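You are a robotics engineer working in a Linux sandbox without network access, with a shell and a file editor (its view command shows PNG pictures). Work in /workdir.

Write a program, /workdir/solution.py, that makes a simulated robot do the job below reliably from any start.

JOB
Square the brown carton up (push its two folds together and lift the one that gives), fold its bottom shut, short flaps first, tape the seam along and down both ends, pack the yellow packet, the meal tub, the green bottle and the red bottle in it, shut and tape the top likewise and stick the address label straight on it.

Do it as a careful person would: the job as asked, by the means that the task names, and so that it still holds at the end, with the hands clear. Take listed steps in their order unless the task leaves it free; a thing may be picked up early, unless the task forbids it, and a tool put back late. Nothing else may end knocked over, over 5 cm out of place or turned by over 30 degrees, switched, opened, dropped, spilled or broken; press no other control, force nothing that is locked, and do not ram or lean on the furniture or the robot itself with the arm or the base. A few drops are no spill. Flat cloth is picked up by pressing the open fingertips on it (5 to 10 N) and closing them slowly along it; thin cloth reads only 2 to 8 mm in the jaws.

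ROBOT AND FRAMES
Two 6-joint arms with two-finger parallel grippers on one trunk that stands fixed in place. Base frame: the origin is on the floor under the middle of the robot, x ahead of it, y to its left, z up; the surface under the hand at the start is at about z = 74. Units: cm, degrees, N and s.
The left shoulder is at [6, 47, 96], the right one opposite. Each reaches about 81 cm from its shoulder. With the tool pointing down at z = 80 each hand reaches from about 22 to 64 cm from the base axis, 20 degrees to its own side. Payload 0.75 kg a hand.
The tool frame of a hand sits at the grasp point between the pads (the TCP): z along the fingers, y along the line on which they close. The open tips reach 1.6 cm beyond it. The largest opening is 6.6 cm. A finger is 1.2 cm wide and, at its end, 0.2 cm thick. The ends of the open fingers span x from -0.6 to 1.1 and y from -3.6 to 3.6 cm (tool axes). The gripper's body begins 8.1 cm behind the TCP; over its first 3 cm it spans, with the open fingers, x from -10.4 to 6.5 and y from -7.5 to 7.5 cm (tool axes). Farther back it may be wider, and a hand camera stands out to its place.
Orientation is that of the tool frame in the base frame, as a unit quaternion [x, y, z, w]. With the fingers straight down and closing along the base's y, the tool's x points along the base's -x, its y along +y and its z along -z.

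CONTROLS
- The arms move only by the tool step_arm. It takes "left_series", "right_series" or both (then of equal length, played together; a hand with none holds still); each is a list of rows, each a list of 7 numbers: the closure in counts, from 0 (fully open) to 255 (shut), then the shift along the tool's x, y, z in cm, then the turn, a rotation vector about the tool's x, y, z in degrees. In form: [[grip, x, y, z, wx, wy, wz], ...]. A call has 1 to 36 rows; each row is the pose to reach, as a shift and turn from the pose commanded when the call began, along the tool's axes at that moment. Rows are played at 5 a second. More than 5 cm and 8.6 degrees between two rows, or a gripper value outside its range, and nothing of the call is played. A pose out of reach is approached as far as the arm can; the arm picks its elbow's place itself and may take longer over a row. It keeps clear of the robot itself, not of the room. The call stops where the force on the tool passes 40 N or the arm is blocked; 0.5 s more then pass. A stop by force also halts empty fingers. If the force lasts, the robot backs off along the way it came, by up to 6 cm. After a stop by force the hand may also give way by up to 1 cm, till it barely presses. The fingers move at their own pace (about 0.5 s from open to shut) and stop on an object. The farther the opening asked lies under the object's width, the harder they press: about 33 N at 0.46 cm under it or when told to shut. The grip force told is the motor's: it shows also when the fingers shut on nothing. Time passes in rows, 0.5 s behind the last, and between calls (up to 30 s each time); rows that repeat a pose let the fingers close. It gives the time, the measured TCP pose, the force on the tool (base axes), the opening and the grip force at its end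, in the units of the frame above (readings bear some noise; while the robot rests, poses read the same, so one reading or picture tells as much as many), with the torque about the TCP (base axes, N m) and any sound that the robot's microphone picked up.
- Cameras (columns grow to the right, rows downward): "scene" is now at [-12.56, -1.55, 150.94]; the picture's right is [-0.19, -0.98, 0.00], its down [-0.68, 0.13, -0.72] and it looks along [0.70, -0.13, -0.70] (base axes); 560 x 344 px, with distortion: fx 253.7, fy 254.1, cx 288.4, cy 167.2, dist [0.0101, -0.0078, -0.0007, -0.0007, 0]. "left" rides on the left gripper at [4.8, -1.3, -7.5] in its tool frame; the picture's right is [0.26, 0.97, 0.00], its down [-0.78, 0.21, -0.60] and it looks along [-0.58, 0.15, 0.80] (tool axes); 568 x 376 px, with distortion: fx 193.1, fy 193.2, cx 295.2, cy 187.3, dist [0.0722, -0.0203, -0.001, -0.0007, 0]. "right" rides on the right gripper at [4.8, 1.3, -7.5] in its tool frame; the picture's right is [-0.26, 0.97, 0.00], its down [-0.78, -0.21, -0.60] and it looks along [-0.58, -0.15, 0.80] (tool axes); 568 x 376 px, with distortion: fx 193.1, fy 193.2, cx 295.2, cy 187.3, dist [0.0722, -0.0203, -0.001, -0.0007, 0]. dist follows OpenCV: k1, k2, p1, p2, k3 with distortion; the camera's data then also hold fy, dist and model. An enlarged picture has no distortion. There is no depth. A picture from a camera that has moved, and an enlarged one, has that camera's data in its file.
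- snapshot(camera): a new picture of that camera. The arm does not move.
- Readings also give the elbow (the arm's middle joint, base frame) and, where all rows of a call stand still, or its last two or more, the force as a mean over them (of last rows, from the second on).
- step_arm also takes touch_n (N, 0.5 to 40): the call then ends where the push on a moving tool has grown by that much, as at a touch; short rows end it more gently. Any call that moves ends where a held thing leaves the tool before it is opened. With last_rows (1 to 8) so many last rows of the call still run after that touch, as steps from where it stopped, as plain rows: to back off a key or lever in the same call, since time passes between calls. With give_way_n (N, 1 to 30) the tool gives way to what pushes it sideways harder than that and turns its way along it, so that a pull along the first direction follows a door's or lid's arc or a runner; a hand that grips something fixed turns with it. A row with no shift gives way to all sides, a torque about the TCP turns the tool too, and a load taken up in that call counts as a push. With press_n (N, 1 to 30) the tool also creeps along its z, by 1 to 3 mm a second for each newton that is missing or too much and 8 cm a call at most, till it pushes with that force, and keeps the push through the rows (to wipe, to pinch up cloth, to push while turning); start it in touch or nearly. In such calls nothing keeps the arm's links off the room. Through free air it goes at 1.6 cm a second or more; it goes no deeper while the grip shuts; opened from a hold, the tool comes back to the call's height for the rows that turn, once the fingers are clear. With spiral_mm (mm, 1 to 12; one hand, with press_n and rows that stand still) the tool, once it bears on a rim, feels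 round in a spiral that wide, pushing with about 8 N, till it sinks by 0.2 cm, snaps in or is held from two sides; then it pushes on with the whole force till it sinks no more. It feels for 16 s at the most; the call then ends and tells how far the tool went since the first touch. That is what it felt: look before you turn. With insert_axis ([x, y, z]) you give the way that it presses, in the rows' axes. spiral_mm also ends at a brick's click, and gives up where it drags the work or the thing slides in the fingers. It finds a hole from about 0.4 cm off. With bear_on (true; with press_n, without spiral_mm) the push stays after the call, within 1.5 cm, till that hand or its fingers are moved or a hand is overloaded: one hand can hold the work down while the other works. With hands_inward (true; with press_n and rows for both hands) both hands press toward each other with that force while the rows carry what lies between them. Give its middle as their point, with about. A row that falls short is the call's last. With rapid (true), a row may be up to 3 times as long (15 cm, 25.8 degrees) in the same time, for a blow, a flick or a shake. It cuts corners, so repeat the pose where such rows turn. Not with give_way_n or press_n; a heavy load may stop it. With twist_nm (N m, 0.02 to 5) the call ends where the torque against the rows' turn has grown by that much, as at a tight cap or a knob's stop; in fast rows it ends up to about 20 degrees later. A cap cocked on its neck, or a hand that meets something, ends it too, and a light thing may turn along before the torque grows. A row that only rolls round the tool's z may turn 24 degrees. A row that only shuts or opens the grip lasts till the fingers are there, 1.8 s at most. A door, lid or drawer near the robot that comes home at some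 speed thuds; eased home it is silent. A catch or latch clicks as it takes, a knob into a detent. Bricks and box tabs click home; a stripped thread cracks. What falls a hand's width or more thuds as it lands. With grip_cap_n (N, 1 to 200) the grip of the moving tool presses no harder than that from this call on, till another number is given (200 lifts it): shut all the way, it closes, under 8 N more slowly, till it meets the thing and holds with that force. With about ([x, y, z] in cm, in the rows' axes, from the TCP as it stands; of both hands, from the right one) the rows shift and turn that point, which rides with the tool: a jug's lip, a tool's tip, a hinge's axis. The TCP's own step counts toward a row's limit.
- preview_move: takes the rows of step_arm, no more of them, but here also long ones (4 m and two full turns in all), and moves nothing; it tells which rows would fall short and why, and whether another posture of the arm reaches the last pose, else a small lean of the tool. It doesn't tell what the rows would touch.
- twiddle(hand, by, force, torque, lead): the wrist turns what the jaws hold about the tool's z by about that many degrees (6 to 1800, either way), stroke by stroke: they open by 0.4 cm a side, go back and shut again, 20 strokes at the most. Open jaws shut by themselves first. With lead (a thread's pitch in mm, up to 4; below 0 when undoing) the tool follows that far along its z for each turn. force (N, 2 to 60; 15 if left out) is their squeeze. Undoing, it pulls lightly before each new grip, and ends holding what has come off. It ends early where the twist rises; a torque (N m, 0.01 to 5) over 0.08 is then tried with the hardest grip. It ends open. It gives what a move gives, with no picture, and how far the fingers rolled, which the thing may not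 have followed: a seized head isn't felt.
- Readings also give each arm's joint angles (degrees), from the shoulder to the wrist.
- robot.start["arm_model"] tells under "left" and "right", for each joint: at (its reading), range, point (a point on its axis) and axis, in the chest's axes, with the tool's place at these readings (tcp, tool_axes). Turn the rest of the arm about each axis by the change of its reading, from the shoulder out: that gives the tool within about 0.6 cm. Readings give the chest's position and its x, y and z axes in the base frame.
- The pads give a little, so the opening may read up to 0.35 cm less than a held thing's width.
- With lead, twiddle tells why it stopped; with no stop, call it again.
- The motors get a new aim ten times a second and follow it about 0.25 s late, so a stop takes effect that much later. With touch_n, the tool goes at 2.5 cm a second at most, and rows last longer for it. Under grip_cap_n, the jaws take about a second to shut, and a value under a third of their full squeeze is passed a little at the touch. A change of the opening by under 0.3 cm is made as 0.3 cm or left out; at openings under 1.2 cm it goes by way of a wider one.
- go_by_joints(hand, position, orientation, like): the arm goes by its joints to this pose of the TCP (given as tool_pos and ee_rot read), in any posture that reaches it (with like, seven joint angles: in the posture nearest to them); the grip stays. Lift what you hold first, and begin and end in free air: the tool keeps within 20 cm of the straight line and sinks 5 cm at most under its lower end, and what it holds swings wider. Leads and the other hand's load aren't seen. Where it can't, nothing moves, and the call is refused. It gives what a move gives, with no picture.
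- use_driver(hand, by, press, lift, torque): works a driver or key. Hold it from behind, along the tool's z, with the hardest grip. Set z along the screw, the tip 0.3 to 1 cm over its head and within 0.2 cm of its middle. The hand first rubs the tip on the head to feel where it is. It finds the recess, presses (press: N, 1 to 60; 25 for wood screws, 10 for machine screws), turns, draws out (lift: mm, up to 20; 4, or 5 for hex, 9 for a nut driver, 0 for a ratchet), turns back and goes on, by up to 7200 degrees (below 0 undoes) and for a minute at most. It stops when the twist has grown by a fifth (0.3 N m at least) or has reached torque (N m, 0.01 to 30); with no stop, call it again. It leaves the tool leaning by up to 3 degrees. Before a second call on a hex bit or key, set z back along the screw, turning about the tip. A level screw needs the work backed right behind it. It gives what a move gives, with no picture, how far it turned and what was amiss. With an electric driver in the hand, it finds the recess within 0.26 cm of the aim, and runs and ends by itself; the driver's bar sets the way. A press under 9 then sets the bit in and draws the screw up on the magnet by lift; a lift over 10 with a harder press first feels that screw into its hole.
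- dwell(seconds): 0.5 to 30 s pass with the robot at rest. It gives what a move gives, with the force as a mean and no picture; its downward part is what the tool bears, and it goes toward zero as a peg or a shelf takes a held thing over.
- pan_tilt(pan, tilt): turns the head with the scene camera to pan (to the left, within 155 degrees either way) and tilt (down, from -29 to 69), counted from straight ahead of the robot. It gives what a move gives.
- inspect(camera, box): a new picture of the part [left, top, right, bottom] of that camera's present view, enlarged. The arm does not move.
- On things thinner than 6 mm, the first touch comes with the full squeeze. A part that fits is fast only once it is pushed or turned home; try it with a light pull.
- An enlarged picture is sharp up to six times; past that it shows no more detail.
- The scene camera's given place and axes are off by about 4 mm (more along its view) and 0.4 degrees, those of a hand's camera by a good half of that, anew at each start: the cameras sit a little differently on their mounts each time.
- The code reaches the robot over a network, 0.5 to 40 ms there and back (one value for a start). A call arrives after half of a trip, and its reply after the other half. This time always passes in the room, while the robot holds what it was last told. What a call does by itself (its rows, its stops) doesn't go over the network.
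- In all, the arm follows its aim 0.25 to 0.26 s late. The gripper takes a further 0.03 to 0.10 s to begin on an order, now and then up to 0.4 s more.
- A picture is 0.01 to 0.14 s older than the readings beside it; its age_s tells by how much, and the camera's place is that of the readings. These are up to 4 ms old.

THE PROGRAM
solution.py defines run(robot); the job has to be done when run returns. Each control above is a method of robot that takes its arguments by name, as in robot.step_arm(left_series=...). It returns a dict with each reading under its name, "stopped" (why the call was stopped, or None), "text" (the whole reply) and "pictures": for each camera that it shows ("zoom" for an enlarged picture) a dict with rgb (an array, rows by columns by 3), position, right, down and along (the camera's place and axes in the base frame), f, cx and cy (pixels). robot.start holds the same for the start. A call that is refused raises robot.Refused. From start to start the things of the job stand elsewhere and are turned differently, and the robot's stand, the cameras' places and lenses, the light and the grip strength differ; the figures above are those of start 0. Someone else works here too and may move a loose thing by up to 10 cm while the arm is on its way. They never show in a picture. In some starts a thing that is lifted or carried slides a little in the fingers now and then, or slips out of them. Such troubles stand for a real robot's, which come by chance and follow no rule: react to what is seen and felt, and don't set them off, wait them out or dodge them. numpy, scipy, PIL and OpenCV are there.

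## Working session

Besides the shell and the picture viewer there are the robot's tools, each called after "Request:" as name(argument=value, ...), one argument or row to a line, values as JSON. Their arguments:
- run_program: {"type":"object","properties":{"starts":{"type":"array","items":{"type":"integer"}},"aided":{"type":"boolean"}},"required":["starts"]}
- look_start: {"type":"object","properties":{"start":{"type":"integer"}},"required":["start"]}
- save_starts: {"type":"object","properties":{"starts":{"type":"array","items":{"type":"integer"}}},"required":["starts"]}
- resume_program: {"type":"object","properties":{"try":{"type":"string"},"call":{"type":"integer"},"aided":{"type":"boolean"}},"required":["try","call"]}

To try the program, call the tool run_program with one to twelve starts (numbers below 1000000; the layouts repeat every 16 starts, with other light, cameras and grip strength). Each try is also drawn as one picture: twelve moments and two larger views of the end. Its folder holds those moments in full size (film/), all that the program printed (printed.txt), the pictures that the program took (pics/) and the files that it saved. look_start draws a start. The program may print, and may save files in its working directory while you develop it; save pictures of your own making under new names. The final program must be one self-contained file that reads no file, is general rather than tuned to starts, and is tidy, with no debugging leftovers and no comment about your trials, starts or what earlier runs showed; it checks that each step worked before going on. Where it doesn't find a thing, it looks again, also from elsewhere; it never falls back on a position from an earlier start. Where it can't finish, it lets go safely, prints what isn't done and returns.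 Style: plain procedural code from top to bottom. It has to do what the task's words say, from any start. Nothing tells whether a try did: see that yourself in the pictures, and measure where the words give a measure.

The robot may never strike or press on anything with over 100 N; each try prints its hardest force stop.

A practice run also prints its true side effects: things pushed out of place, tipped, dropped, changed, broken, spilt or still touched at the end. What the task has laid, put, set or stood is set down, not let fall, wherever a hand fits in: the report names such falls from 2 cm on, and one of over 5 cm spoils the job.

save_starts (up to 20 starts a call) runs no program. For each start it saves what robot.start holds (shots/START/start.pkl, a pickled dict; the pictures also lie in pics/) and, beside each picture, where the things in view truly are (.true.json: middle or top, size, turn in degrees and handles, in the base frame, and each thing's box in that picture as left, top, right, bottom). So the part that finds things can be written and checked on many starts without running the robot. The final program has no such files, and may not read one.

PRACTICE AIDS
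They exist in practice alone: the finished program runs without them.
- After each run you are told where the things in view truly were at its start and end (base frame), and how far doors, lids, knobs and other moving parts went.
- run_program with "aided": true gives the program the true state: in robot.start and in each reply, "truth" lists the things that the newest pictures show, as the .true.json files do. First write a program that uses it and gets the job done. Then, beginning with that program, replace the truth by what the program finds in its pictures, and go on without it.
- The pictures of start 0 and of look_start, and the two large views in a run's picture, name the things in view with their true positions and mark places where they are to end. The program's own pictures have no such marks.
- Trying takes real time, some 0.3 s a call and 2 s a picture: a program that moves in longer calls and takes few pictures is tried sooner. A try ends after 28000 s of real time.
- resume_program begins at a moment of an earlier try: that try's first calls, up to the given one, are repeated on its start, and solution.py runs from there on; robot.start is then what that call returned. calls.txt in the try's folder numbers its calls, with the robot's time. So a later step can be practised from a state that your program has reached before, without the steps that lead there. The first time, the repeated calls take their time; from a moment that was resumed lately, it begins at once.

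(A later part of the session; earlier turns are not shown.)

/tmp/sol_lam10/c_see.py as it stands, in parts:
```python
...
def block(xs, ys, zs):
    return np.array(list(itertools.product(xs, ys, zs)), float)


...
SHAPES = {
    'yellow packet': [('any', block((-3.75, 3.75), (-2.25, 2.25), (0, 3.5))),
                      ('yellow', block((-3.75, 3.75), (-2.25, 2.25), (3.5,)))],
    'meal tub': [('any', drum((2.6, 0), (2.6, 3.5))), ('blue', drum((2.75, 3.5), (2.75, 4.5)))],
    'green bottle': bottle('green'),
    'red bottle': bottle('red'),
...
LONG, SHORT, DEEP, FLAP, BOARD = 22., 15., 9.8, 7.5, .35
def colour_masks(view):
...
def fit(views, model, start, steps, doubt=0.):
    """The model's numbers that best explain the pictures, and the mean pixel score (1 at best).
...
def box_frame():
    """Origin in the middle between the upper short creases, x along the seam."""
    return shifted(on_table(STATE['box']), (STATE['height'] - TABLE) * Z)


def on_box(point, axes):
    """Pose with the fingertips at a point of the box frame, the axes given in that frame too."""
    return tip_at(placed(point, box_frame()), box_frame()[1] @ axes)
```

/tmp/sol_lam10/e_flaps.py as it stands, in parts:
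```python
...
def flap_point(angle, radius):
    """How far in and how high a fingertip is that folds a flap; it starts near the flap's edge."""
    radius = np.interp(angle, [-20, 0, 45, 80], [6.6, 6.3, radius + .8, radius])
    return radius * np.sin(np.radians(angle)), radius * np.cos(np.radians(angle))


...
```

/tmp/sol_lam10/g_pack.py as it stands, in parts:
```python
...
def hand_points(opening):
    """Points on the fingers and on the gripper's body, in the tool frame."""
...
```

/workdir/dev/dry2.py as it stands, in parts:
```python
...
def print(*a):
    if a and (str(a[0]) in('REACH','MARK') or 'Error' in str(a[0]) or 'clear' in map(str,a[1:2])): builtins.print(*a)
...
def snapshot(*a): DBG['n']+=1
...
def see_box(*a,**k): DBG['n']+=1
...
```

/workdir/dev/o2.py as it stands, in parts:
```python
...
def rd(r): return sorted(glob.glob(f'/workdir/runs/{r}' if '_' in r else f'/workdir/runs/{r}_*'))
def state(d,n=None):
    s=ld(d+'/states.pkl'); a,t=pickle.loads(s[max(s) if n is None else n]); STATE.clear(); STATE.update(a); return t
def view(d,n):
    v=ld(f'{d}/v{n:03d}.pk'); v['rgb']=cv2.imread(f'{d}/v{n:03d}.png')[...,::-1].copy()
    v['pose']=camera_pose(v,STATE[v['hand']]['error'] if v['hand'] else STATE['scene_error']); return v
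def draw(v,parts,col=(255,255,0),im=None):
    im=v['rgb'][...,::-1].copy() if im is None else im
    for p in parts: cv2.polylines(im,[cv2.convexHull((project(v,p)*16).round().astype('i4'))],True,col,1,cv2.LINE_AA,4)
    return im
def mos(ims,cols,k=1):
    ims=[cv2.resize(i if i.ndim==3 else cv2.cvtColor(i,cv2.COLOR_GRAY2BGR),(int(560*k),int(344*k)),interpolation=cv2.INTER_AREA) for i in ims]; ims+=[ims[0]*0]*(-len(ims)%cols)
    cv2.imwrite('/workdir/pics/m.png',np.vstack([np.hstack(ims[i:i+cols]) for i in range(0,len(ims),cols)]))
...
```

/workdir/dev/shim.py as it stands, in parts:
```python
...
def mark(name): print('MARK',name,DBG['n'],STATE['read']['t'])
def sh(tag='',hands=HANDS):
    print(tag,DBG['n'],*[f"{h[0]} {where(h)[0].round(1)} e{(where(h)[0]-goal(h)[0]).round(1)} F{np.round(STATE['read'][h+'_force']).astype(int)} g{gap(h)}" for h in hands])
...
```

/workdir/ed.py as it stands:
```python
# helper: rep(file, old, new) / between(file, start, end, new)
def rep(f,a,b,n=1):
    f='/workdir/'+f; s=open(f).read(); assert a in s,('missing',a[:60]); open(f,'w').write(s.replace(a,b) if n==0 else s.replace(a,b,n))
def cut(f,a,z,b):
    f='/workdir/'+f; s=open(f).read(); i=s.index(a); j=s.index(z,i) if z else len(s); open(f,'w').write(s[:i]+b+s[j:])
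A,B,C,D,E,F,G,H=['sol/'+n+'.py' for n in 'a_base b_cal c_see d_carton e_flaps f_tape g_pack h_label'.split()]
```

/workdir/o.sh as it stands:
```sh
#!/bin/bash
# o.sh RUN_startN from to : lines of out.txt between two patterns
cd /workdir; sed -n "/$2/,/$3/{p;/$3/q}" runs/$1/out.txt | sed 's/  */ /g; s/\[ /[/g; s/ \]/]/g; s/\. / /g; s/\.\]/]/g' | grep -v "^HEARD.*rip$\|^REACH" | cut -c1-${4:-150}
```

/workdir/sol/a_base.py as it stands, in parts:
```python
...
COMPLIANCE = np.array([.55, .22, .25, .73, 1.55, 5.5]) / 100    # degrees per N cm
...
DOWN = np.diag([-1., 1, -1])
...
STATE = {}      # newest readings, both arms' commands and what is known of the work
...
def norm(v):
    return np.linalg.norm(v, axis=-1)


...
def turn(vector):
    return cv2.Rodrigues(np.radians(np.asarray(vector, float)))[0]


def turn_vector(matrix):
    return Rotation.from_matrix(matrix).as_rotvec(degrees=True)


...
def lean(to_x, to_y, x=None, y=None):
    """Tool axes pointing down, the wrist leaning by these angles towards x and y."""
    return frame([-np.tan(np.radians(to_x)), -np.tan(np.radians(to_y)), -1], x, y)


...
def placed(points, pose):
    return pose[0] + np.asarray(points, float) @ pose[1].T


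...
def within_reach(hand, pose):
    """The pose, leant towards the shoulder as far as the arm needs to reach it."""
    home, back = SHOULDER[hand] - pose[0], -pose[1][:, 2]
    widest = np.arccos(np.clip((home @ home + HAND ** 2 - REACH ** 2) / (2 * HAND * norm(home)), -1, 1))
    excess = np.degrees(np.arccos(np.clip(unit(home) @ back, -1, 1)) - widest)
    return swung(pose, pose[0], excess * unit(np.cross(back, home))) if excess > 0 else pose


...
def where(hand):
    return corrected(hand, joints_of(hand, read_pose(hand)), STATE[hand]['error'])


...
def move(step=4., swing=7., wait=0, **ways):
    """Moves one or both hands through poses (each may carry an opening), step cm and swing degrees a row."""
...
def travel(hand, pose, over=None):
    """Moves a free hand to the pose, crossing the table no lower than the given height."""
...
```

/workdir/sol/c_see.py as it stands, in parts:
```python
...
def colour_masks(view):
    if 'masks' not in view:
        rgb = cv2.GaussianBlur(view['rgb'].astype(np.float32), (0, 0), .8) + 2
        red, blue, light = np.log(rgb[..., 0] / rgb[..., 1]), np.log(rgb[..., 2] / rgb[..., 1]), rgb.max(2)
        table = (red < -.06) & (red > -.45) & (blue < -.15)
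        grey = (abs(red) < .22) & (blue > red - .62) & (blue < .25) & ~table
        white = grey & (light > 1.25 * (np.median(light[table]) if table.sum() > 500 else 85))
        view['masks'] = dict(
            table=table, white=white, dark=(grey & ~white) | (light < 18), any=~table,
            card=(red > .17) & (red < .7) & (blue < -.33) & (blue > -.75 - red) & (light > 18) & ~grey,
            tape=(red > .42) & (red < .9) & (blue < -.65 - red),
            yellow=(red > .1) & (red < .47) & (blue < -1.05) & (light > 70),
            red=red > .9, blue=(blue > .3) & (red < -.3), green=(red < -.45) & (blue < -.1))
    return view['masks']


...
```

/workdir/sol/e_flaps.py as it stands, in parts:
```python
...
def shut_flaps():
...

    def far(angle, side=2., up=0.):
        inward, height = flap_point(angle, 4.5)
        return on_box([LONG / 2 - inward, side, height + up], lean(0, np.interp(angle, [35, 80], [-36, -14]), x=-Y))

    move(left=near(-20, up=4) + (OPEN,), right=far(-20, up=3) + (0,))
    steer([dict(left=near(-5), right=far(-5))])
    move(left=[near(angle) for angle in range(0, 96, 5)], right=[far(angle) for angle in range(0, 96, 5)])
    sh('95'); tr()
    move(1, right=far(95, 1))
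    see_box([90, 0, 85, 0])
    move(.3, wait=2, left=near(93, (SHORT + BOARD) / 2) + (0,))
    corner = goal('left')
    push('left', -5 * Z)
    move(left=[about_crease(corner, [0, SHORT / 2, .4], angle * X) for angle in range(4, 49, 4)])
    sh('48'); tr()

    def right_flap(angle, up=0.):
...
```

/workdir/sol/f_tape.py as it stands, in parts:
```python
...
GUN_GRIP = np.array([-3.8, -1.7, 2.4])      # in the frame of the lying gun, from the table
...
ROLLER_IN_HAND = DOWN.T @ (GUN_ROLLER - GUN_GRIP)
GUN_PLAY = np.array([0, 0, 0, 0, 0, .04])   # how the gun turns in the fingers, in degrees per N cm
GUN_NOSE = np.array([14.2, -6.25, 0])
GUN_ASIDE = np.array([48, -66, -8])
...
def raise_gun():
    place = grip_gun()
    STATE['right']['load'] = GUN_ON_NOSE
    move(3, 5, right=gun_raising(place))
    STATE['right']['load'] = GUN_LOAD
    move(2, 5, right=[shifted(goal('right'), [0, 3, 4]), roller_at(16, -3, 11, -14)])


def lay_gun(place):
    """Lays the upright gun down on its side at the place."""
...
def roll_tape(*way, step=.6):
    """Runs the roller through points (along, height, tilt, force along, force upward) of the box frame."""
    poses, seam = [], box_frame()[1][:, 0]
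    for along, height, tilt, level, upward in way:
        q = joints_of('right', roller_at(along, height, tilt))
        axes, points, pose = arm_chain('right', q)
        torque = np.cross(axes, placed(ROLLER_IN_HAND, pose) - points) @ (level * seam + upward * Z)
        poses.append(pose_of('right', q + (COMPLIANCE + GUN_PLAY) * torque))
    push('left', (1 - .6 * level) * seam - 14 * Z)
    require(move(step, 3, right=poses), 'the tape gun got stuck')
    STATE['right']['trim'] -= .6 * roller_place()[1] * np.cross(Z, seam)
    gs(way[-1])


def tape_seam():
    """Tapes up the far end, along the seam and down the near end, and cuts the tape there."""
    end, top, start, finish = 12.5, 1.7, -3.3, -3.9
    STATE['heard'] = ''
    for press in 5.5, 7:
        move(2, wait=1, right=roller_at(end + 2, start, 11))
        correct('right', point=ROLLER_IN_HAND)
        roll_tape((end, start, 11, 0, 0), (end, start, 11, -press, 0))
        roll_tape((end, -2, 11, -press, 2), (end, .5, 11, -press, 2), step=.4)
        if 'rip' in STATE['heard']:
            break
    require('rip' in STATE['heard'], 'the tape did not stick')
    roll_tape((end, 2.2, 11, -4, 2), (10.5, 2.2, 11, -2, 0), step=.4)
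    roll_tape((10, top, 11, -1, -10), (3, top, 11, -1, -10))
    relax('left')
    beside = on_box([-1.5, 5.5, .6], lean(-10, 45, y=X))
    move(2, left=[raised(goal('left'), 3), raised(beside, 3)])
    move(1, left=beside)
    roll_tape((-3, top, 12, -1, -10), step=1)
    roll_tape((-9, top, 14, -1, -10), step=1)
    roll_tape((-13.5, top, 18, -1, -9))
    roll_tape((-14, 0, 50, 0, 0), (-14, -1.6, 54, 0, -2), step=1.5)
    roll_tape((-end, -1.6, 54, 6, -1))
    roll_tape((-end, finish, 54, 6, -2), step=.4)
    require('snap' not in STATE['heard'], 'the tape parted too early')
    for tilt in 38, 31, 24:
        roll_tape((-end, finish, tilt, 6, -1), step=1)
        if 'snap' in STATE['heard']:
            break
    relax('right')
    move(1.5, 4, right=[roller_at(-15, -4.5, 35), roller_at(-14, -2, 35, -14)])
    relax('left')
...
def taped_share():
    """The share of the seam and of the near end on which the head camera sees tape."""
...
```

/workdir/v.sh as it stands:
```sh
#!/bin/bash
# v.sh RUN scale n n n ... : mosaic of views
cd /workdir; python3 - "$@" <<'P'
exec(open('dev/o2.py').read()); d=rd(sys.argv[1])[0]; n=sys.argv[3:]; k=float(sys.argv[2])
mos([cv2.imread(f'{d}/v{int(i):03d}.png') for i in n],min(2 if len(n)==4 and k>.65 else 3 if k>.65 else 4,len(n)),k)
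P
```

```bash
cd /workdir && cat mk2.py dev/x6.py dev/o2.py dev/an2.py dev/an3.py | cut -c1-260; ./o.sh 074_start14 "MARK creased" "MARK" | head -12; ./o.sh 074_start4 "MARK erect" "MARK shut" | head -14; nproc
```

```text
# mk2.py [exp.py ...] [RUN:CALL | RUN_startN:CALL] | final : builds solution.py from sol/*.py
import sys,glob,pickle
src=''.join(open(f).read() for f in sorted(glob.glob('/workdir/sol/*.py')))
if 'final' not in sys.argv:
    st=None
    for a in sys.argv[1:]:
        if ':' in a:
            r,n=a.split(':'); st=(int(n),pickle.load(open(glob.glob(f'/workdir/runs/{r if "_" in r else r+"*"}/states.pkl')[0],'rb'))[int(n)])
    src+=open('/workdir/dev/shim.py').read()+''.join(open(a).read() for a in sys.argv[1:] if a.endswith('.py'))+'RESUME=%r\n'%(st,)
open('/workdir/solution.py','w').write(src)
def main():
    erect_carton(); mark('stood'); seal(GUN_ASIDE); turn_over(); mark('turned')
import glob,pickle,sys,time
exec(''.join(open(f).read() for f in sorted(glob.glob('/workdir/sol/*.py'))))
np.set_printoptions(precision=2,suppress=True,linewidth=200)
def ld(f): return pickle.load(open(f,'rb'))
def rd(r): return sorted(glob.glob(f'/workdir/runs/{r}' if '_' in r else f'/workdir/runs/{r}_*'))
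def state(d,n=None):
    s=ld(d+'/states.pkl'); a,t=pickle.loads(s[max(s) if n is None else n]); STATE.clear(); STATE.update(a); return t
def view(d,n):
    v=ld(f'{d}/v{n:03d}.pk'); v['rgb']=cv2.imread(f'{d}/v{n:03d}.png')[...,::-1].copy()
    v['pose']=camera_pose(v,STATE[v['hand']]['error'] if v['hand'] else STATE['scene_error']); return v
def draw(v,parts,col=(255,255,0),im=None):
    im=v['rgb'][...,::-1].copy() if im is None else im
    for p in parts: cv2.polylines(im,[cv2.convexHull((project(v,p)*16).round().astype('i4'))],True,col,1,cv2.LINE_AA,4)
    return im
def mos(ims,cols,k=1):
    ims=[cv2.resize(i if i.ndim==3 else cv2.cvtColor(i,cv2.COLOR_GRAY2BGR),(int(560*k),int(344*k)),interpolation=cv2.INTER_AREA) for i in ims]; ims+=[ims[0]*0]*(-len(ims)%cols)
    cv2.imwrite('/workdir/pics/m.png',np.vstack([np.hstack(ims[i:i+cols]) for i in range(0,len(ims),cols)]))
def rect(v,o,ex,ey,w,h,k=20):
    g=np.stack(np.meshgrid(np.arange(w*k)/k,np.arange(h*k)/k),-1); P=o+g[...,:1]*ex+g[...,1:]*ey
    im=cv2.remap(v['rgb'][...,::-1],project(v,P).astype('f4'),None,cv2.INTER_LINEAR)
    im=np.clip(im*(230/max(np.percentile(im,97),30)),0,255).astype('u1')
    for y in range(0,int(h*k),k): im[y,:6+6*(y%(5*k)==k)]=(255,255,0)
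    return im
exec(open('dev/o2.py').read())
for r in sys.argv[2:]:
    d=rd(r)[0]; L=ld(d+'/log.pkl'); print('==',r); k=0
    for n,name,kw,rep,fr in L:
        if not any(sys.argv[1] in f for f in fr) or name!='step_arm': continue
        T=state(d,n); e=T['brown carton']
        print(n,rep['t'],e['centre'],e['yaw'],e['tilt'],'age',n-e['n'],*[f"{h[0]} {placed([.25,0,1.6],where(h)).round(1)} e{(where(h)[0]-goal(h)[0]).round(1)} F{np.round(rep[h+'_force']).astype(int)}" for h in HANDS],rep.get('heard') or '')
exec(open('dev/o2.py').read())
for r in sys.argv[1:]:
  for d in rd(r):
    L=ld(d+'/log.pkl'); S=ld(d+'/states.pkl'); o=[]
    for n,name,kw,rep,fr in L:
        if not any('raise_gun' in f for f in fr) or name!='step_arm' or rep['right_finger_gap']>3: continue
        a,T=pickle.loads(S[n]); STATE.update(a); e=T['red tape gun']; p,R=where('right'); G=R@(DOWN if r>='072' else lean(-10,0,x=-X)).T
        o.append(f"{n}{(G.T@(np.array(e['centre'])-p)+GUN_GRIP-[0,0,2.9]).round(1)}t{e['tilt']} g{rep['right_finger_gap']} f{rep['right_gripper_force']:.0f}"+'old'*(n>e['n']))
    print(d[-11:],' | '.join(o).replace('  ',' ').replace('[ ','['))
MARK creased 128 278.1
MARK erect_carton 108 241.7
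see [42.7 -9.5 -9.1 0.8][20 1 2 2] err[0.2 -0.2 -0.1] 118 ton [43.8, -1.7, 86.9] y171 t90
see [43 -9.2 -8.9 4][21 2 20 1] err[0.3 -0.1 -0.9] 128 ton [44.0, -1.5, 86.9] y172 t90
MARK creased 128 281.7
95 131 l [36.9 -2.2 93.2] e[0.6 0.1 0.7] F[1 -2 5] g6.61 r [49.7 -8.4 94.4] e[-0 -0 1.3] F[1 0 7] g0.0
 131 lb=80 lw=87 rb=92 ton [44.0, -1.3, 86.9] y171 t90
see [42.8 -9.4 -9.4 2][89 3 86 1] err[0.3 -0 -0.4] 133 lb=89 lw=88 rb=93 ton [43.9, -1.8, 86.9] y171 t90
48 135 l [36.1 -1.7 93.2] e[-0.3 -0.7 0.6] F[-2 8 11] g0.35 r [49.2 -8.9 94] e[-0.4 0.4 1] F[6 5 4] g0.0
 135 fb=41 lb=88 lw=87 rb=89 ton [43.5, -1.7, 87.0] y171 t90
see [43.3 -9.5 -8.8 11.3][90 45 85 0] err[1.4 -0.2 0.2] 137 fb=44 lb=88 lw=87 rb=89 ton [43.4, -1.7, 87.1] y171 t90
see [43.9 -8.8 -4.4 7][90 51 90 90] err[1.1 -0.2 -0.4] 150 bb=90 fb=45 lb=90 lw=87 rb=90 ton [43.6, -0.9, 87.1] y176 t90
see [42.8 -8.9 -3.5 2.8][90 23 90 90] err[0.2 -0.1 -0.5] 155 bb=90 bt=4 fb=21 lb=90 lw=87 rb=90 ton [43.3, -1.1, 86.9] y177 t90
held 163 l [36.3 -8.5 93.9] e[-0.7 -0.3 0.2] F[1 -4 18] g6.58 r [44.8 -11.9 94.6] e[-0 0.3 0.6] F[8 1 19] g5.08
 163 bb=90 bt=3 fb=90 lb=90 lw=87 rb=90 ton [43.3, -1.0, 86.9] y177 t90
2
```

```bash
cd /workdir && ./o.sh 074_start14 "MARK erect" "MARK shut" | tail -n +4| head -12; for r in runs/07[134]_*; do echo $r $(grep -A1 "^95 " $r/out.txt | grep -v "^--" | sed -E 's/.* r \[[^]]*\] e(\[[^]]*\]).*/\1/; s/ton.*//' | tr -s ' \n' ' '); done; ./v.sh 074_start14 1 133 137
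```

```text
MARK creased 128 278.1
95 131 l [37.1 -3.8 93.2] e[0.4 0 0.6] F[1 -2 7] g6.6 r [50.6 -8.9 95.6] e[-0 -0.5 2.6] F[5 3 7] g0.0
 131 ft=2 lb=68 lw=87 rb=96 ton [45.3, -2.3, 86.9] y176 t90
see [44.2 -10.2 -4.1 1.5][90 7 86 -1] err[-0.2 0.1 0] 133 lb=72 lw=88 rb=97
48 135 l [35.7 -4.3 95.5] e[-1.4 -1.9 2.9] F[-6 12 18] g1.0 r [50.4 -9.8 96.1] e[-0.1 -0.4 3.1] F[2 2 6] g0.0
 135 fb=19 lb=73 lw=92 rb=101
see [48 -11.9 7.4 -0][90 45 86 -1] err[4.7 -1.3 7.4] 137 bt=-8 fb=20 lb=74 lw=92 rb=101 ton [42.9, -3.0, 89.4] y-180 t99
see [49.1 -10.5 9.6 5.4][90 47 90 90] err[4.8 -0.7 6.6] 150 fb=29 lb=80 lw=92 rb=101 ton [43.5, -2.2, 88.9] y-177 t97
see [43.9 -12.5 -10.6 -6.9][90 11 90 90] err[-0.2 -2.1 -12.6] 155 bb=-3 bt=5 fb=13 lb=74 lw=90 rb=81 ton [43.6, -2.8, 87.1] y-178 t91
STOP 163 ['seal:1100', 'shut_flaps:939', 'send_rows:221'] row 1 (left hand): the force on the tool passed its limit at 40 N (the readings
held 164 l [38.6 -10.7 98.5] e[0.4 0.4 4.9] F[4 -1 39] g6.6 r [50.5 -12.7 94.8] e[0.3 1.4 0.9] F[3 -3 24] g4.81
 164 bb=-2 fb=12 lb=73 lw=90 rb=79 ton [43.7, -2.3, 86.9] y-178 t90
runs/071_start1 [ 0.1 -0. 1.2] 123 lb=80 lw=89 rb=92
runs/071_start2
runs/071_start3 [ 0. -0.1 0.8] 123 lb=86 lw=90 rb=94
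runs/071_start4
runs/071_start5 [0.1 0. 1. ] 124 lb=84 lw=87 rb=95 [ 0.3 -0.1 1.2] 362 bt=-7 fb=89 lb=89 lt=96 lw=87 rb=89 rt=82
runs/071_start7
runs/073_start2 [-0. 0.1 1.2] 130 lb=82 lw=88 rb=94
runs/074_start12 [ 0.1 -0.2 1.7] 131 ft=2 lb=76 lw=87 rb=93
runs/074_start14 [-0. -0.5 2.6] 131 ft=2 lb=68 lw=87 rb=96
runs/074_start4 [-0. -0. 1.3] 131 lb=80 lw=87 rb=92 [ 0.6 -0.5 1. ] 362 bt=-7 fb=89 lb=89 lt=97 lw=87 rb=89 rt=84
runs/074_start8 [-0.1 -0.3 2. ] 132 ft=2 lb=74 lw=91 rb=93 [ 0.5 -0.7 1.5] 357 bt=-7 fb=89 lb=89 lt=91 lw=89 rb=89 rt=77
runs/074_start9 [-0. 0. 1.] 130 lb=85 lw=87 rb=93
```

```bash
cd /workdir && cat > dev/t1.py <<'E'
exec(open('dev/o2.py').read())
state(rd('074_start14')[0],128)
P=hand_points(0)
def test(far,name):
    for box in ([43,-9,-7],[44.5,-10,-4],[45,-8,-2],[42,-9.5,-10]):
        STATE['box'][:3]=box; o=[]; c,C=box_frame()
        for a in (-5,10,20,30,40,50,60,70,80,90):
            p=far(a); w=within_reach('right',p); pts=(placed(P,w)-c)@C
            d=np.hypot(np.maximum(abs(pts[:,1]+7.68)-.18,0),np.maximum(pts[:,2]-7.9,0)); d=np.hypot(d,np.maximum(abs(pts[:,0])-11,0)).min()
            o.append(f"{d:.1f}/{norm(turn_vector(w[1].T@p[1])):.0f}")
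        print(name,box,' '.join(o))
def mk(side,ly,lx):
    def far(a):
        i,h=flap_point(a,4.5); return on_box([LONG/2-i,side,h],lean(np.interp(a,*lx),np.interp(a,*ly),x=-Y))
    return far
test(mk(2,([35,80],[-36,-14]),([0,1],[0,0])),'old')
test(mk(2.5,([0,50],[-32,-14]),([10,50],[0,-14])),'A')
test(mk(2.5,([0,40,80],[-30,-12,-10]),([0,40,80],[-5,-18,-8])),'B')
E
python3 dev/t1.py
```

```text
old [43, -9, -7] 1.9/0 1.6/0 1.1/0 0.6/0 0.2/0 0.2/0 0.3/0 0.7/0 1.3/0 1.1/0
old [44.5, -10, -4] 1.9/0 1.6/0 1.1/0 0.6/0 0.2/0 0.2/0 0.3/0 0.7/0 1.3/0 1.1/0
old [45, -8, -2] 1.5/4 1.6/0 1.1/0 0.6/0 0.2/0 0.2/0 0.3/0 0.7/0 1.0/3 0.9/2
old [42, -9.5, -10] 1.9/0 1.6/0 1.1/0 0.6/0 0.2/0 0.2/0 0.3/0 0.7/0 1.3/0 1.1/0
A [43, -9, -7] 2.6/0 2.9/0 2.9/0 2.8/0 2.6/0 2.5/0 2.0/0 1.8/0 1.6/0 1.4/0
A [44.5, -10, -4] 2.4/2 2.9/0 2.9/0 2.8/0 2.6/0 2.5/0 2.0/0 1.8/0 1.6/0 1.4/0
A [45, -8, -2] 1.7/7 2.2/5 2.5/3 2.8/0 2.6/0 2.5/0 2.0/0 1.8/0 1.6/0 1.4/0
A [42, -9.5, -10] 2.6/0 2.9/0 2.9/0 2.8/0 2.6/0 2.5/0 2.0/0 1.8/0 1.6/0 1.4/0
B [43, -9, -7] 2.7/0 3.0/0 3.2/0 3.2/0 3.3/0 2.9/0 2.6/0 2.4/0 2.3/0 2.2/0
B [44.5, -10, -4] 2.7/0 3.0/0 3.2/0 3.2/0 3.3/0 2.9/0 2.6/0 2.4/0 2.3/0 2.2/0
B [45, -8, -2] 2.1/4 2.8/1 3.2/0 3.2/0 3.3/0 2.9/0 2.6/0 2.4/0 2.3/0 2.2/0
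B [42, -9.5, -10] 2.7/0 3.0/0 3.2/0 3.2/0 3.3/0 2.9/0 2.6/0 2.4/0 2.3/0 2.2/0
```

```bash
cd /workdir && python3 - <<'E'
exec(open('ed.py').read())
rep(E,"def far(angle, side=2., up=0.):","def far(angle, side=2.5, up=0.):")
rep(E,"""        return on_box([LONG / 2 - inward, side, height + up], lean(0, np.interp(angle, [35, 80], [-36, -14]), x=-Y))
""","""        slants = [np.interp(angle, [0, 40, 80], course) for course in ([-5, -18, -8], [-30, -12, -12])]
        return on_box([LONG / 2 - inward, side, height + up], lean(*slants, x=-Y))
""")
rep(E,"move(1, right=far(95, 1))","move(1, right=far(95, .8))")
E
./o.sh 074_start12 "MARK gun" "MARK taped" | cut -d')' -f2; ./o.sh 074_start4 "MARK gun" "MARK taped"| cut -d')' -f2; python3 dev/an3.py 074 | cut -c1-230; grep -h "" runs/0{5,6,7}*/out.txt >/dev/null; python3 - <<'E'
import pickle,glob
seen={}
for d in sorted(glob.glob('/workdir/runs/07[14]*')):
    L=pickle.load(open(d+'/log.pkl','rb')); seen[d[-7:]]=[round(max(r[3].get(h+'_gripper_force',0) for r in L)) for h in('left','right')]
print(seen)
E
```

```text
MARK gun 178 356.9
 180 rol [9.7 -0.4 -3.7] phi 3 inh [-0.1 0.5 -0] t 95 box [-0.1 0.1 0] F [15 4 -5] T -0.74 g 2.39 rip
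 181 rol [9.4 0 0.4] phi 2 inh [-0.1 0.6 0] t 95 box [-0.1 0.1 0] F [5 0 -10] T -0.61 g 2.41 rip
 182 rol [9.3 0.2 2.2] phi 8 inh [0.4 -0.3 0.1] t 94 box [-0.1 0.2 -0.2] F [14 5 -2] T 0.15 g 2.19 
 183 rol [3 -0.3 2.1] phi 10 inh [0.3 -0.2 0.1] t 94 box [-0.1 0.2 -0.2] F [8 3 8] T -0.12 g 2.19 rip, rip, rip
 186 rol [-3.2 0 2] phi 11 inh [0.2 -0.2 0.4] t 91 box [-0.1 0.1 0] F [6 3 5] T 0.04 g 2.19 rip
 187 rol [-9.3 -0.2 1.9] phi 13 inh [0.2 -0.2 0.3] t 91 box [-0.1 0.2 -0.2] F [7 4 6] T -0.07 g 2.19 rip, rip
 188 rol [-14.6 -0.7 0.2] phi 14 inh [0.1 -0.2 0.4] t 87 box [-0.1 0.2 0] F [6 5 -5] T 0.17 g 2.19 
 189 rol [-14.1 0.5 -1.5] phi 53 inh [0.1 0.1 0.4] t 89 box [-0.1 0.2 0] F [1 1 0] T 0.3 g 2.19 
 190 rol [-10.7 -0.1 0.5] phi 62 inh [0.4 -0.8 0.7] t 91 box [-0.1 0.2 0] F [-6 -6 -2] T 0.79 g 2.39 rip
 191 rol [-10.5 0 -1.9] phi 61 inh [0.4 -0.8 0.7] t 91 box [-0.1 0.2 0] F [-2 2 1] T 0.53 g 2.41 
HEARD 192 snap
 192 rol [-9.6 0.1 -2.3] phi 48 inh [0.5 -1.1 0.7] t 90 box [-0.1 0.2 0] F [-5 0 -10] T 0.66 g 2.49 snap
laid 200 rol [20.2 -63.1 -14.9] phi 90 inh [0.3 0.2 0.2] t 2 box [-0.1 0.4 -0.2] F [2 -1 0] T -0.01 g 2.19 
see [43.2 -8.8 -1.6 1.4][90 84 90 84] err[0.2 0 0.4] 205 ton [43.4, -1.2, 86.9] y178 t90
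MARK taped 205 420.5
MARK gun 178 355.2
 180 rol [10 -0.3 -3.6] phi 3 inh [-0.1 0.6 -0.2] t 92 box [-0.2 0.1 -0.1] F [12 3 -7] T -1.06 g 2.34 rip
 181 rol [9.8 -0.1 0.3] phi 2 inh [-0.1 0.7 -0.2] t 92 box [-0.2 0.1 0.1] F [4 0 -9] T -0.75 g 2.34 rip, rip
 182 rol [9.2 0.4 2.1] phi 8 inh [0.3 0 -0.3] t 93 box [-0.2 0.1 0.1] F [13 5 -3] T 0.14 g 2.17 
 183 rol [2.9 -0.3 2] phi 10 inh [0.4 -0 -0.2] t 92 box [-0.2 0.1 0.1] F [8 2 6] T -0.03 g 2.17 rip, rip, rip
 186 rol [-3.1 -0.1 1.9] phi 11 inh [0.2 0 -0.2] t 92 box [-0.2 0.1 0.1] F [7 2 5] T -0.01 g 2.17 rip
 187 rol [-9.4 -0.1 1.9] phi 12 inh [0.2 0.1 -0.3] t 91 box [-0.2 0.1 0.1] F [5 2 5] T -0.05 g 2.17 rip, rip
 188 rol [-14.8 -0.6 0.1] phi 14 inh [0.2 0 -0.2] t 89 box [-0.2 0.1 0.1] F [6 5 -4] T 0.31 g 2.17 
 189 rol [-13.9 0.5 -1.6] phi 54 inh [0.2 0.2 -0.3] t 91 box [-0.2 0.1 0.1] F [2 1 0] T 0.34 g 2.17 
 190 rol [-11.4 0.5 0.1] phi 61 inh [0.5 -0.4 -0.1] t 92 box [-0.2 0.1 0.1] F [-8 -6 -2] T 1.13 g 2.34 rip
 191 rol [-11.1 0 -2.2] phi 60 inh [0.5 -0.6 -0.1] t 92 box [-0.2 0.1 0.1] F [-4 2 2] T 0.85 g 2.34 rip
HEARD 192 snap
 192 rol [-10.4 -0.1 -2.5] phi 47 inh [0.6 -0.8 -0] t 91 box [-0.2 0.1 0.1] F [-6 0 -11] T 0.92 g 2.42 snap
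laid 200 rol [22.4 -62.2 -15.1] phi 90 inh [0.1 0.1 0.3] t 2 box [-0.2 0.3 -0.2] F [-2 1 13] T 0.34 g 2.17 
see [42.8 -8.5 -3.4 2.9][90 87 90 88] err[0.2 -0.1 -0.4] 205 bb=90 ton [43.3, -0.8, 86.9] y177 t90
MARK taped 205 420.3
074_start12 176[-0.2 0.1 0.3]t0 g2.2 f23 | 177[-0.1 -0.1 -0.1]t93 g2.19 f22 | 178[0.1 -0.2 0. ]t95 g2.19 f23
074_start14 177[0.3 -0.1 0.2]t0 g2.2 f30 | 178[0.4 0.4 -0.3]t92 g2.18 f31 | 179[0.1 0.3 -0.3]t93 g2.18 f31
/074_start4 176[-0.1 -0.  0.1]t0 g2.2 f30 | 177[-0.1 0. -0.2]t91 g2.2 f30 | 178[0.1 0. -0.2]t92 g2.2 f30 | 407[0. 0.1 0.4]t0 g2.2 f30 | 408[0.1 0.1 -0. ]t92 g2.2 f30 | 409[0.3 -0.1 0. ]t94 g2.17 f30
/074_start8 177[-0.2 0.2 0.1]t0 g2.21 f34 | 178[-0.1 0.1 -0.4]t92 g2.18 f33 | 179[-0.2 0.1 -0.3]t93 g2.18 f33 | 401[-0.2 0.1 -0.1]t0 g2.21 f33 | 402[-0.2 0.2 -0.5]t92 g2.18 f33 | 403[-0.3 0. -0.5]t93 g2.18 f33
/074_start9 175[0.9 0.3 0.3]t0 g2.2 f33 | 176[1.1 0.4 -1.7]t92 g2.18 f33 | 177[1.  0.4 -1.7]t90 g2.18 f33
{'_start1': [34, 34], '_start2': [25, 33], '_start3': [34, 34], '_start4': [31, 31], '_start5': [34, 34], '_start7': [24, 30], 'start12': [24, 24], 'start14': [32, 32], '_start8': [34, 34], '_start9': [33, 34]}
```

```bash
cd /workdir && python3 - <<'E'
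exec(open('ed.py').read())
rep(F,"GUN_PLAY = np.array([0, 0, 0, 0, 0, .04])   # how the gun turns in the fingers, in degrees per N cm","GUN_PLAY = np.array([0, 0, 0, 0, 0, .045])  # how the gun turns in a grip of 30 N, in degrees per N cm")
rep(F,"""    poses, seam = [], box_frame()[1][:, 0]
""","""    poses, seam = [], box_frame()[1][:, 0]
    play_in_grip = GUN_PLAY * (30 / max(STATE['read']['right_gripper_force'], 18)) ** 2
""")
rep(F,"(COMPLIANCE + GUN_PLAY)","(COMPLIANCE + play_in_grip)")
rep(F,"""        roll_tape((end, start, 11, 0, 0), (end, start, 11, -press, 0))
        roll_tape((end, -2, 11, -press, 2), (end, .5, 11, -press, 2), step=.4)""","""        roll_tape((end, start, 11, 0, 0), (end, start, 11, -press, 0))
        roll_tape((end, -2, 11, -press - .5, 2), (end, .5, 11, -press - 1, 2), step=.4)""")
rep(F,"for press in 5.5, 7:","for press in 5, 6.5:")
rep(F,"""    roll_tape((-end, -1.6, 54, 6, -1))
    roll_tape((-end, finish, 54, 6, -2), step=.4)""","""    roll_tape((-end, -1.6, 54, 5.5, -1))
    roll_tape((-end, finish, 54, 8.5, -2), step=.4)""")
E
cat > dev/x6.py <<'E'
_grip=grip
def grip(**k):
    _grip(**k)
    if k.get('right')==0: snapshot('right')
def main():
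    raise_gun(); snapshot('right'); mark('gun'); tape_seam(); snapshot('right'); lay_gun(GUN_ASIDE); see_box([90]*4); taped_share()
    travel('right',on_box([19,-14,0],lean(0,-60,x=-Y))); snapshot('right'); sh()
E
python3 mk2.py dev/x6.py 074_start12:167; ls runs | tail -3
```

```text
074_start4
074_start8
074_start9
```

Request:
resume_program(
  try="074_start12",
  call=167,
  aided=true,
)

```text
start 12: the program ran to its end; ended at 427 s after 44 calls; force stops 0; side effects: none; picture: runs/075_start12/film.png
truly, at the start (base frame, cm): brown carton middle [45.0, -4.0, 74.2], turned -90.0 degrees; yellow packet middle [41.3, 27.4, 75.7], turned -143.0 degrees; brown carton inside top [40.3, -4.0, 81.8], turned -90.0 degrees; meal tub middle [46.5, 11.5, 76.2], turned 140.0 degrees; green bottle middle [33.4, 18.3, 78.2], turned -108.0 degrees; red bottle middle [32.8, 25.7, 78.2], turned -63.0 degrees; address label middle [56.0, 17.0, 81.5], turned -90.0 degrees; brown carton left bottom flap middle [36.3, -0.5, 74.8], turned to 0.0 degrees (shut 90.0, open 0.0); brown carton front bottom flap middle [35.9, -4.0, 74.2], turned to 0.0 degrees (shut 90.0, open 0.0); brown carton left wall middle [45.0, -0.5, 74.8], turned to 2.0 degrees (shut 90.0, open 0.0); brown carton back bottom flap middle [35.9, -19.0, 75.1], turned to 0.0 degrees (shut 90.0, open 0.0); brown carton back wall middle [45.0, -19.0, 75.1], turned to 178.0 degrees (shut 90.0, open 0.0); brown carton left top flap middle [53.7, -0.5, 74.8], turned to 0.0 degrees (shut 90.0, open 0.0); brown carton front top flap middle [54.1, -4.0, 74.2], turned to 0.0 degrees (shut 90.0, open 0.0); brown carton back top flap middle [54.1, -19.0, 75.1], turned to 0.0 degrees (shut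 90.0, open 0.0); label feeder middle [58.6, 17.0, 77.7], turned -90.0 degrees
truly, at the end (base frame, cm): brown carton middle [43.5, -1.1, 86.9], turned 178.0 degrees; yellow packet middle [41.3, 27.4, 75.7], turned -143.0 degrees; brown carton inside top [43.2, -8.8, 91.6], turned 178.0 degrees; meal tub middle [46.5, 11.5, 76.2], turned 140.0 degrees; green bottle middle [33.4, 18.3, 78.2], turned -108.0 degrees; red bottle middle [32.8, 25.7, 78.2], turned -63.0 degrees; address label middle [56.0, 17.0, 81.5], turned -90.0 degrees; brown carton left wall middle [54.2, -9.1, 86.9], turned to 88.4 degrees (shut 90.0, open 0.0); brown carton left bottom flap middle [50.4, -8.9, 91.8], turned to 89.8 degrees (shut 90.0, open 0.0); brown carton back wall middle [42.6, -16.5, 86.9], turned to 91.6 degrees (shut 90.0, open 0.0); brown carton back bottom flap middle [42.7, -12.7, 92.2], turned to 90.1 degrees (shut 90.0, open 0.0); brown carton left top flap middle [54.2, -9.1, 78.2], turned to -0.0 degrees (shut 90.0, open 0.0); brown carton back top flap middle [42.6, -16.4, 77.8], turned to 0.7 degrees (shut 90.0, open 0.0); carton leaflet middle [81.9, -11.5, 87.3], turned -90.0 degrees; brown carton front bottom flap middle [43.3, -4.9, 92.2], turned to 90.1 degrees (shut 90.0, open 0.0); brown carton right bottom flap middle [35.7, -8.7, 91.8], turned to 89.8 degrees (shut 90.0, open 0.0)
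truly, parts that move: brown carton left bottom flap turns from 90 (shut) to 0 (open) degrees: 0 at the start, 0 to 90 on the way, 89.8 at the end; brown carton front bottom flap turns from 90 (shut) to 0 (open) degrees: 0 at the start, 0 to 90.2 on the way, 90.1 at the end; brown carton left wall turns from 90 (shut) to 0 (open) degrees: 2 at the start, 2 to 135 on the way, 88.4 at the end; brown carton back bottom flap turns from 90 (shut) to 0 (open) degrees: 0 at the start, 0 to 90.4 on the way, 90.1 at the end; brown carton back wall turns from 90 (shut) to 0 (open) degrees: 178 at the start, 45 to 178 on the way, 91.6 at the end; brown carton left top flap turns from 90 (shut) to 0 (open) degrees: 0 at the start, 0 to 0 on the way, -0 at the end; brown carton front top flap turns from 90 (shut) to 0 (open) degrees: 0 at the start, -2.1 to 2.8 on the way, 1.7 at the end; brown carton back top flap turns from 90 (shut) to 0 (open) degrees: 0 at the start, -0.7 to 4.6 on the way, 0.7 at the end
```

```bash
cd /workdir && d=$(ls runs | tail -1); ./o.sh $d "MARK gun" "END" | cut -d')' -f2; grep REACH runs/$d/out.txt; ls runs/$d/v*.png | xargs -n1 basename | tr '\n' ' '
```

```text
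MARK gun 180 357.0
 182 rol [9 -0.4 -3.6] phi 0 inh [-0.1 0.6 0] t 95 box [-0.1 0.2 -0.4] F [16 5 -6] T -0.78 g 2.45 rip
 183 rol [8.1 -0.2 0.5] phi -2 inh [-0.3 0.9 0] t 95 box [-0.1 0.2 -0.4] F [6 0 -10] T -0.77 g 2.55 rip, rip
 184 rol [8.7 0.4 2.4] phi 6 inh [0.7 -0.3 0] t 96 box [-0.1 0.2 -0.4] F [13 5 -2] T 0.2 g 2.19 
 185 rol [2.9 -0.3 2.4] phi 10 inh [0.6 -0.3 -0] t 96 box [-0.1 0.2 -0.4] F [8 2 8] T -0.13 g 2.19 rip, rip, rip
 188 rol [-3.4 0.1 2.3] phi 10 inh [0.6 -0.2 0] t 96 box [-0.1 0.2 -0.4] F [6 2 8] T -0.11 g 2.19 rip
 189 rol [-9.6 -0.1 2.3] phi 12 inh [0.5 -0.2 0] t 96 box [-0.1 0.2 -0.4] F [6 4 8] T -0.15 g 2.19 rip, rip
 190 rol [-15.1 -0.8 0.2] phi 13 inh [0.5 -0.3 0] t 92 box [-0.1 0.2 -0.4] F [6 4 -4] T 0.16 g 2.19 
 191 rol [-14.3 0.5 -1.7] phi 53 inh [0.4 -0 0] t 93 box [-0.1 0.3 -0.4] F [2 1 1] T 0.32 g 2.19 
 192 rol [-10.6 0.1 0.7] phi 63 inh [0.7 -0.9 0.3] t 94 box [-0.1 0.2 -0.4] F [-8 -6 -2] T 0.85 g 2.45 rip
 193 rol [-9.6 0 -0.6] phi 66 inh [0.9 -1.4 0.1] t 93 box [-0.1 0.2 -0.4] F [-5 2 2] T 1.01 g 2.62 rip
HEARD 194 snap
 194 rol [-8.8 -0 -1.6] phi 51 inh [0.9 -1.5 0.1] t 93 box [-0.1 0.3 -0.4] F [-4 0 -10] T 0.59 g 2.64 snap
laid 203 rol [20.2 -63.1 -15] phi 90 inh [0.7 0 0.3] t 2 box [-0 0.4 -0.4] F [-1 -1 1] T -0.14 g 2.19 
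see [43.1 -8.8 -1.7 1.4][90 84 90 83] err[0.1 0 0.3] 208 ton [43.5, -1.1, 86.9] y178 t90
tint [1.2 1.2 1.2 1.3 1.2 1.3 1.3 1.2 1.2 1.3 1.3 1.4 1.5 1.5]
 211 l [30.2 53.6 103.6] e[-0.2 0.1 -0.1] F[-2 0 0] g6.59 r [61.8 -25.3 93.7] e[0.1 -0.7 0.9] F[3 0 2] g6.38
END 211 real 181
v168.png v169.png v171.png v177.png v180.png v199.png v208.png v209.png v211.png 
```

```bash
cd /workdir && ./v.sh 075 .8 177 180 199 209 211
```

```text
(no output)
```

View /workdir/pics/m.png

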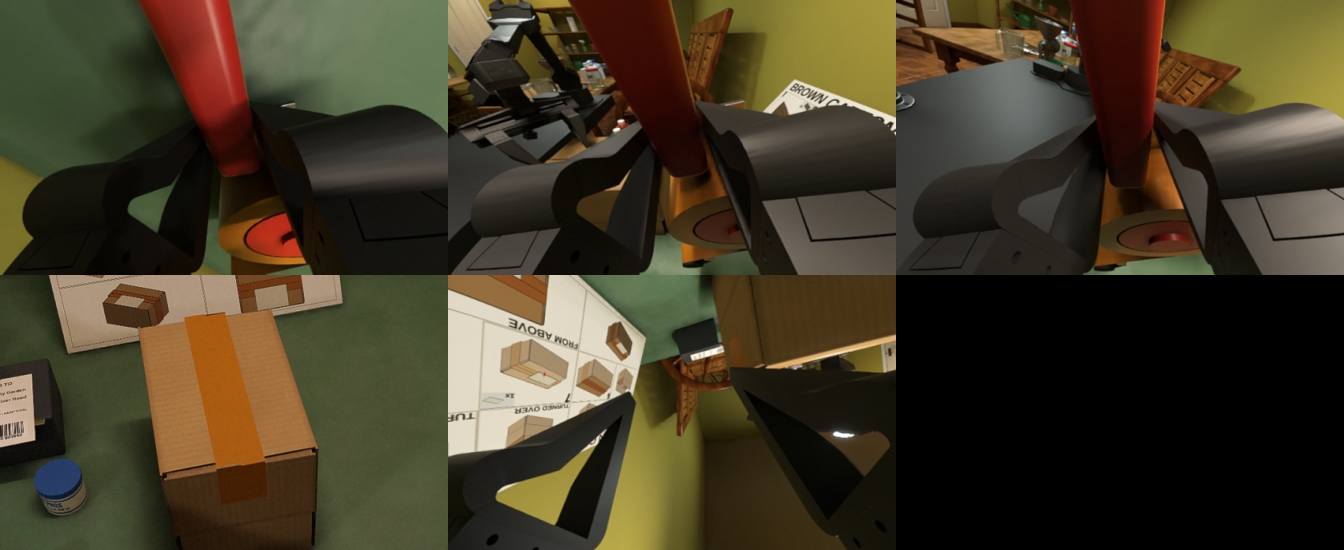

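```bash
cd /workdir && cat > dev/t1.py <<'E'
exec(open('dev/o2.py').read())
d=rd('075')[0]; state(d); ims=[]
for n in (177,180,199):
    state(d,n); v=view(d,n); P=where('right')
    def model(q):
        R=P[1]@turn([0,q[2],q[3]])@DOWN.T
        return [(c,P[0]+P[1]@[q[0],0,q[1]]+(pts-GUN_GRIP)@R.T) for c,pts in SHAPES['tape gun'][2:]]
    for s in ([0,0,0,0],[1,1.5,0,0],[0,0,8,5]):
        q,sc=fit([v],model,s,[1,1,5,5]); print(n,q,round(sc,2))
    im=v['rgb'][...,::-1].copy(); im[colour_masks(v)['red']]=(0,0,255)
    ims.append(draw(v,[p for _,p in model(q)],im=im))
mos(ims,3,.7)
E
python3 dev/t1.py
```

```text
177 [-1.68  0.63  8.37  3.81] 0.89
177 [-3.29  0.77  7.63  2.98] 0.84
177 [-0.95  0.21  5.14  4.36] 0.89
180 [-0.33  0.08  4.22 -0.26] 0.97
180 [-0.65  0.35  7.72 -0.02] 0.96
180 [-0.11 -0.09  7.1   0.87] 0.94
199 [ 0.99 -1.    2.46 14.88] 0.88
199 [ 0.67 -0.32 14.   13.16] 0.96
199 [ 0.68 -0.24 15.29 13.16] 0.96
```

View /workdir/pics/m.png

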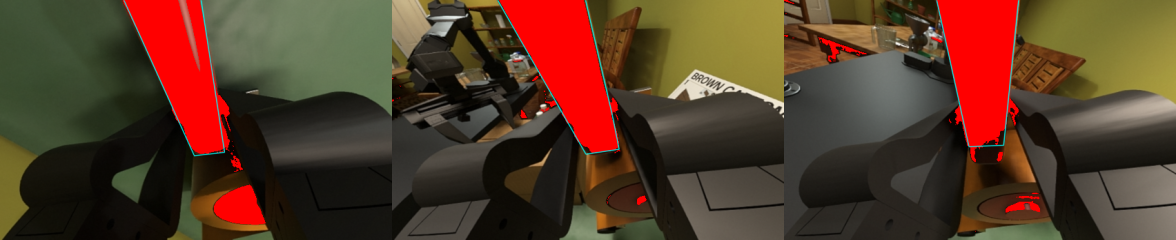

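```bash
cd /workdir && python3 - <<'E'
exec(open('ed.py').read())
rep(C,"red=red > .9, blue=","red=red > .9, handle=(red > .45) & (red + blue > .15),\n            blue=")
E
cat > dev/t1.py <<'E'
exec(open('dev/o2.py').read())
ims=[]
for a in sys.argv[1:]:
    r,n=a.split(':'); n=int(n); d=rd(r)[0]
    state(d,n); v=view(d,n); P=where('right')
    def model(q):
        return [('handle',placed(block((-1.5,9),(-1.05,1.05),(-2,1))@turn([0,4,q[2]]).T+[q[0],q[3],q[1]],P))]
    for s in ([0,0,0,0],[1,1.5,0,0],[-1.5,-1,5,0]):
        q,sc=fit([v],model,s,[1,1,5,.2]); print(n,q,round(sc,2))
    im=v['rgb'][...,::-1].copy(); im[colour_masks(v)['handle']]=(0,0,255)
    ims.append(draw(v,[p for _,p in model(q)],im=im))
mos(ims,3,.6)
E
python3 dev/t1.py 075:177 075:180 075:199
```

```text
177 [-0.44  0.08  2.43  0.19] 0.97
177 [-1.13  0.16  2.97  0.1 ] 0.95
177 [-0.52  0.1   2.93  0.14] 0.97
180 [-0.76  0.56 -0.97 -0.16] 0.87
180 [-1.52  1.18 -2.3  -0.27] 0.92
180 [ 0.51 -0.43  2.3   0.01] 0.76
199 [ 0.49 -0.15 13.71 -0.05] 0.96
199 [-0.69 -0.07 14.38 -0.4 ] 0.93
199 [-0.54 -0.04 13.72 -0.3 ] 0.94
```

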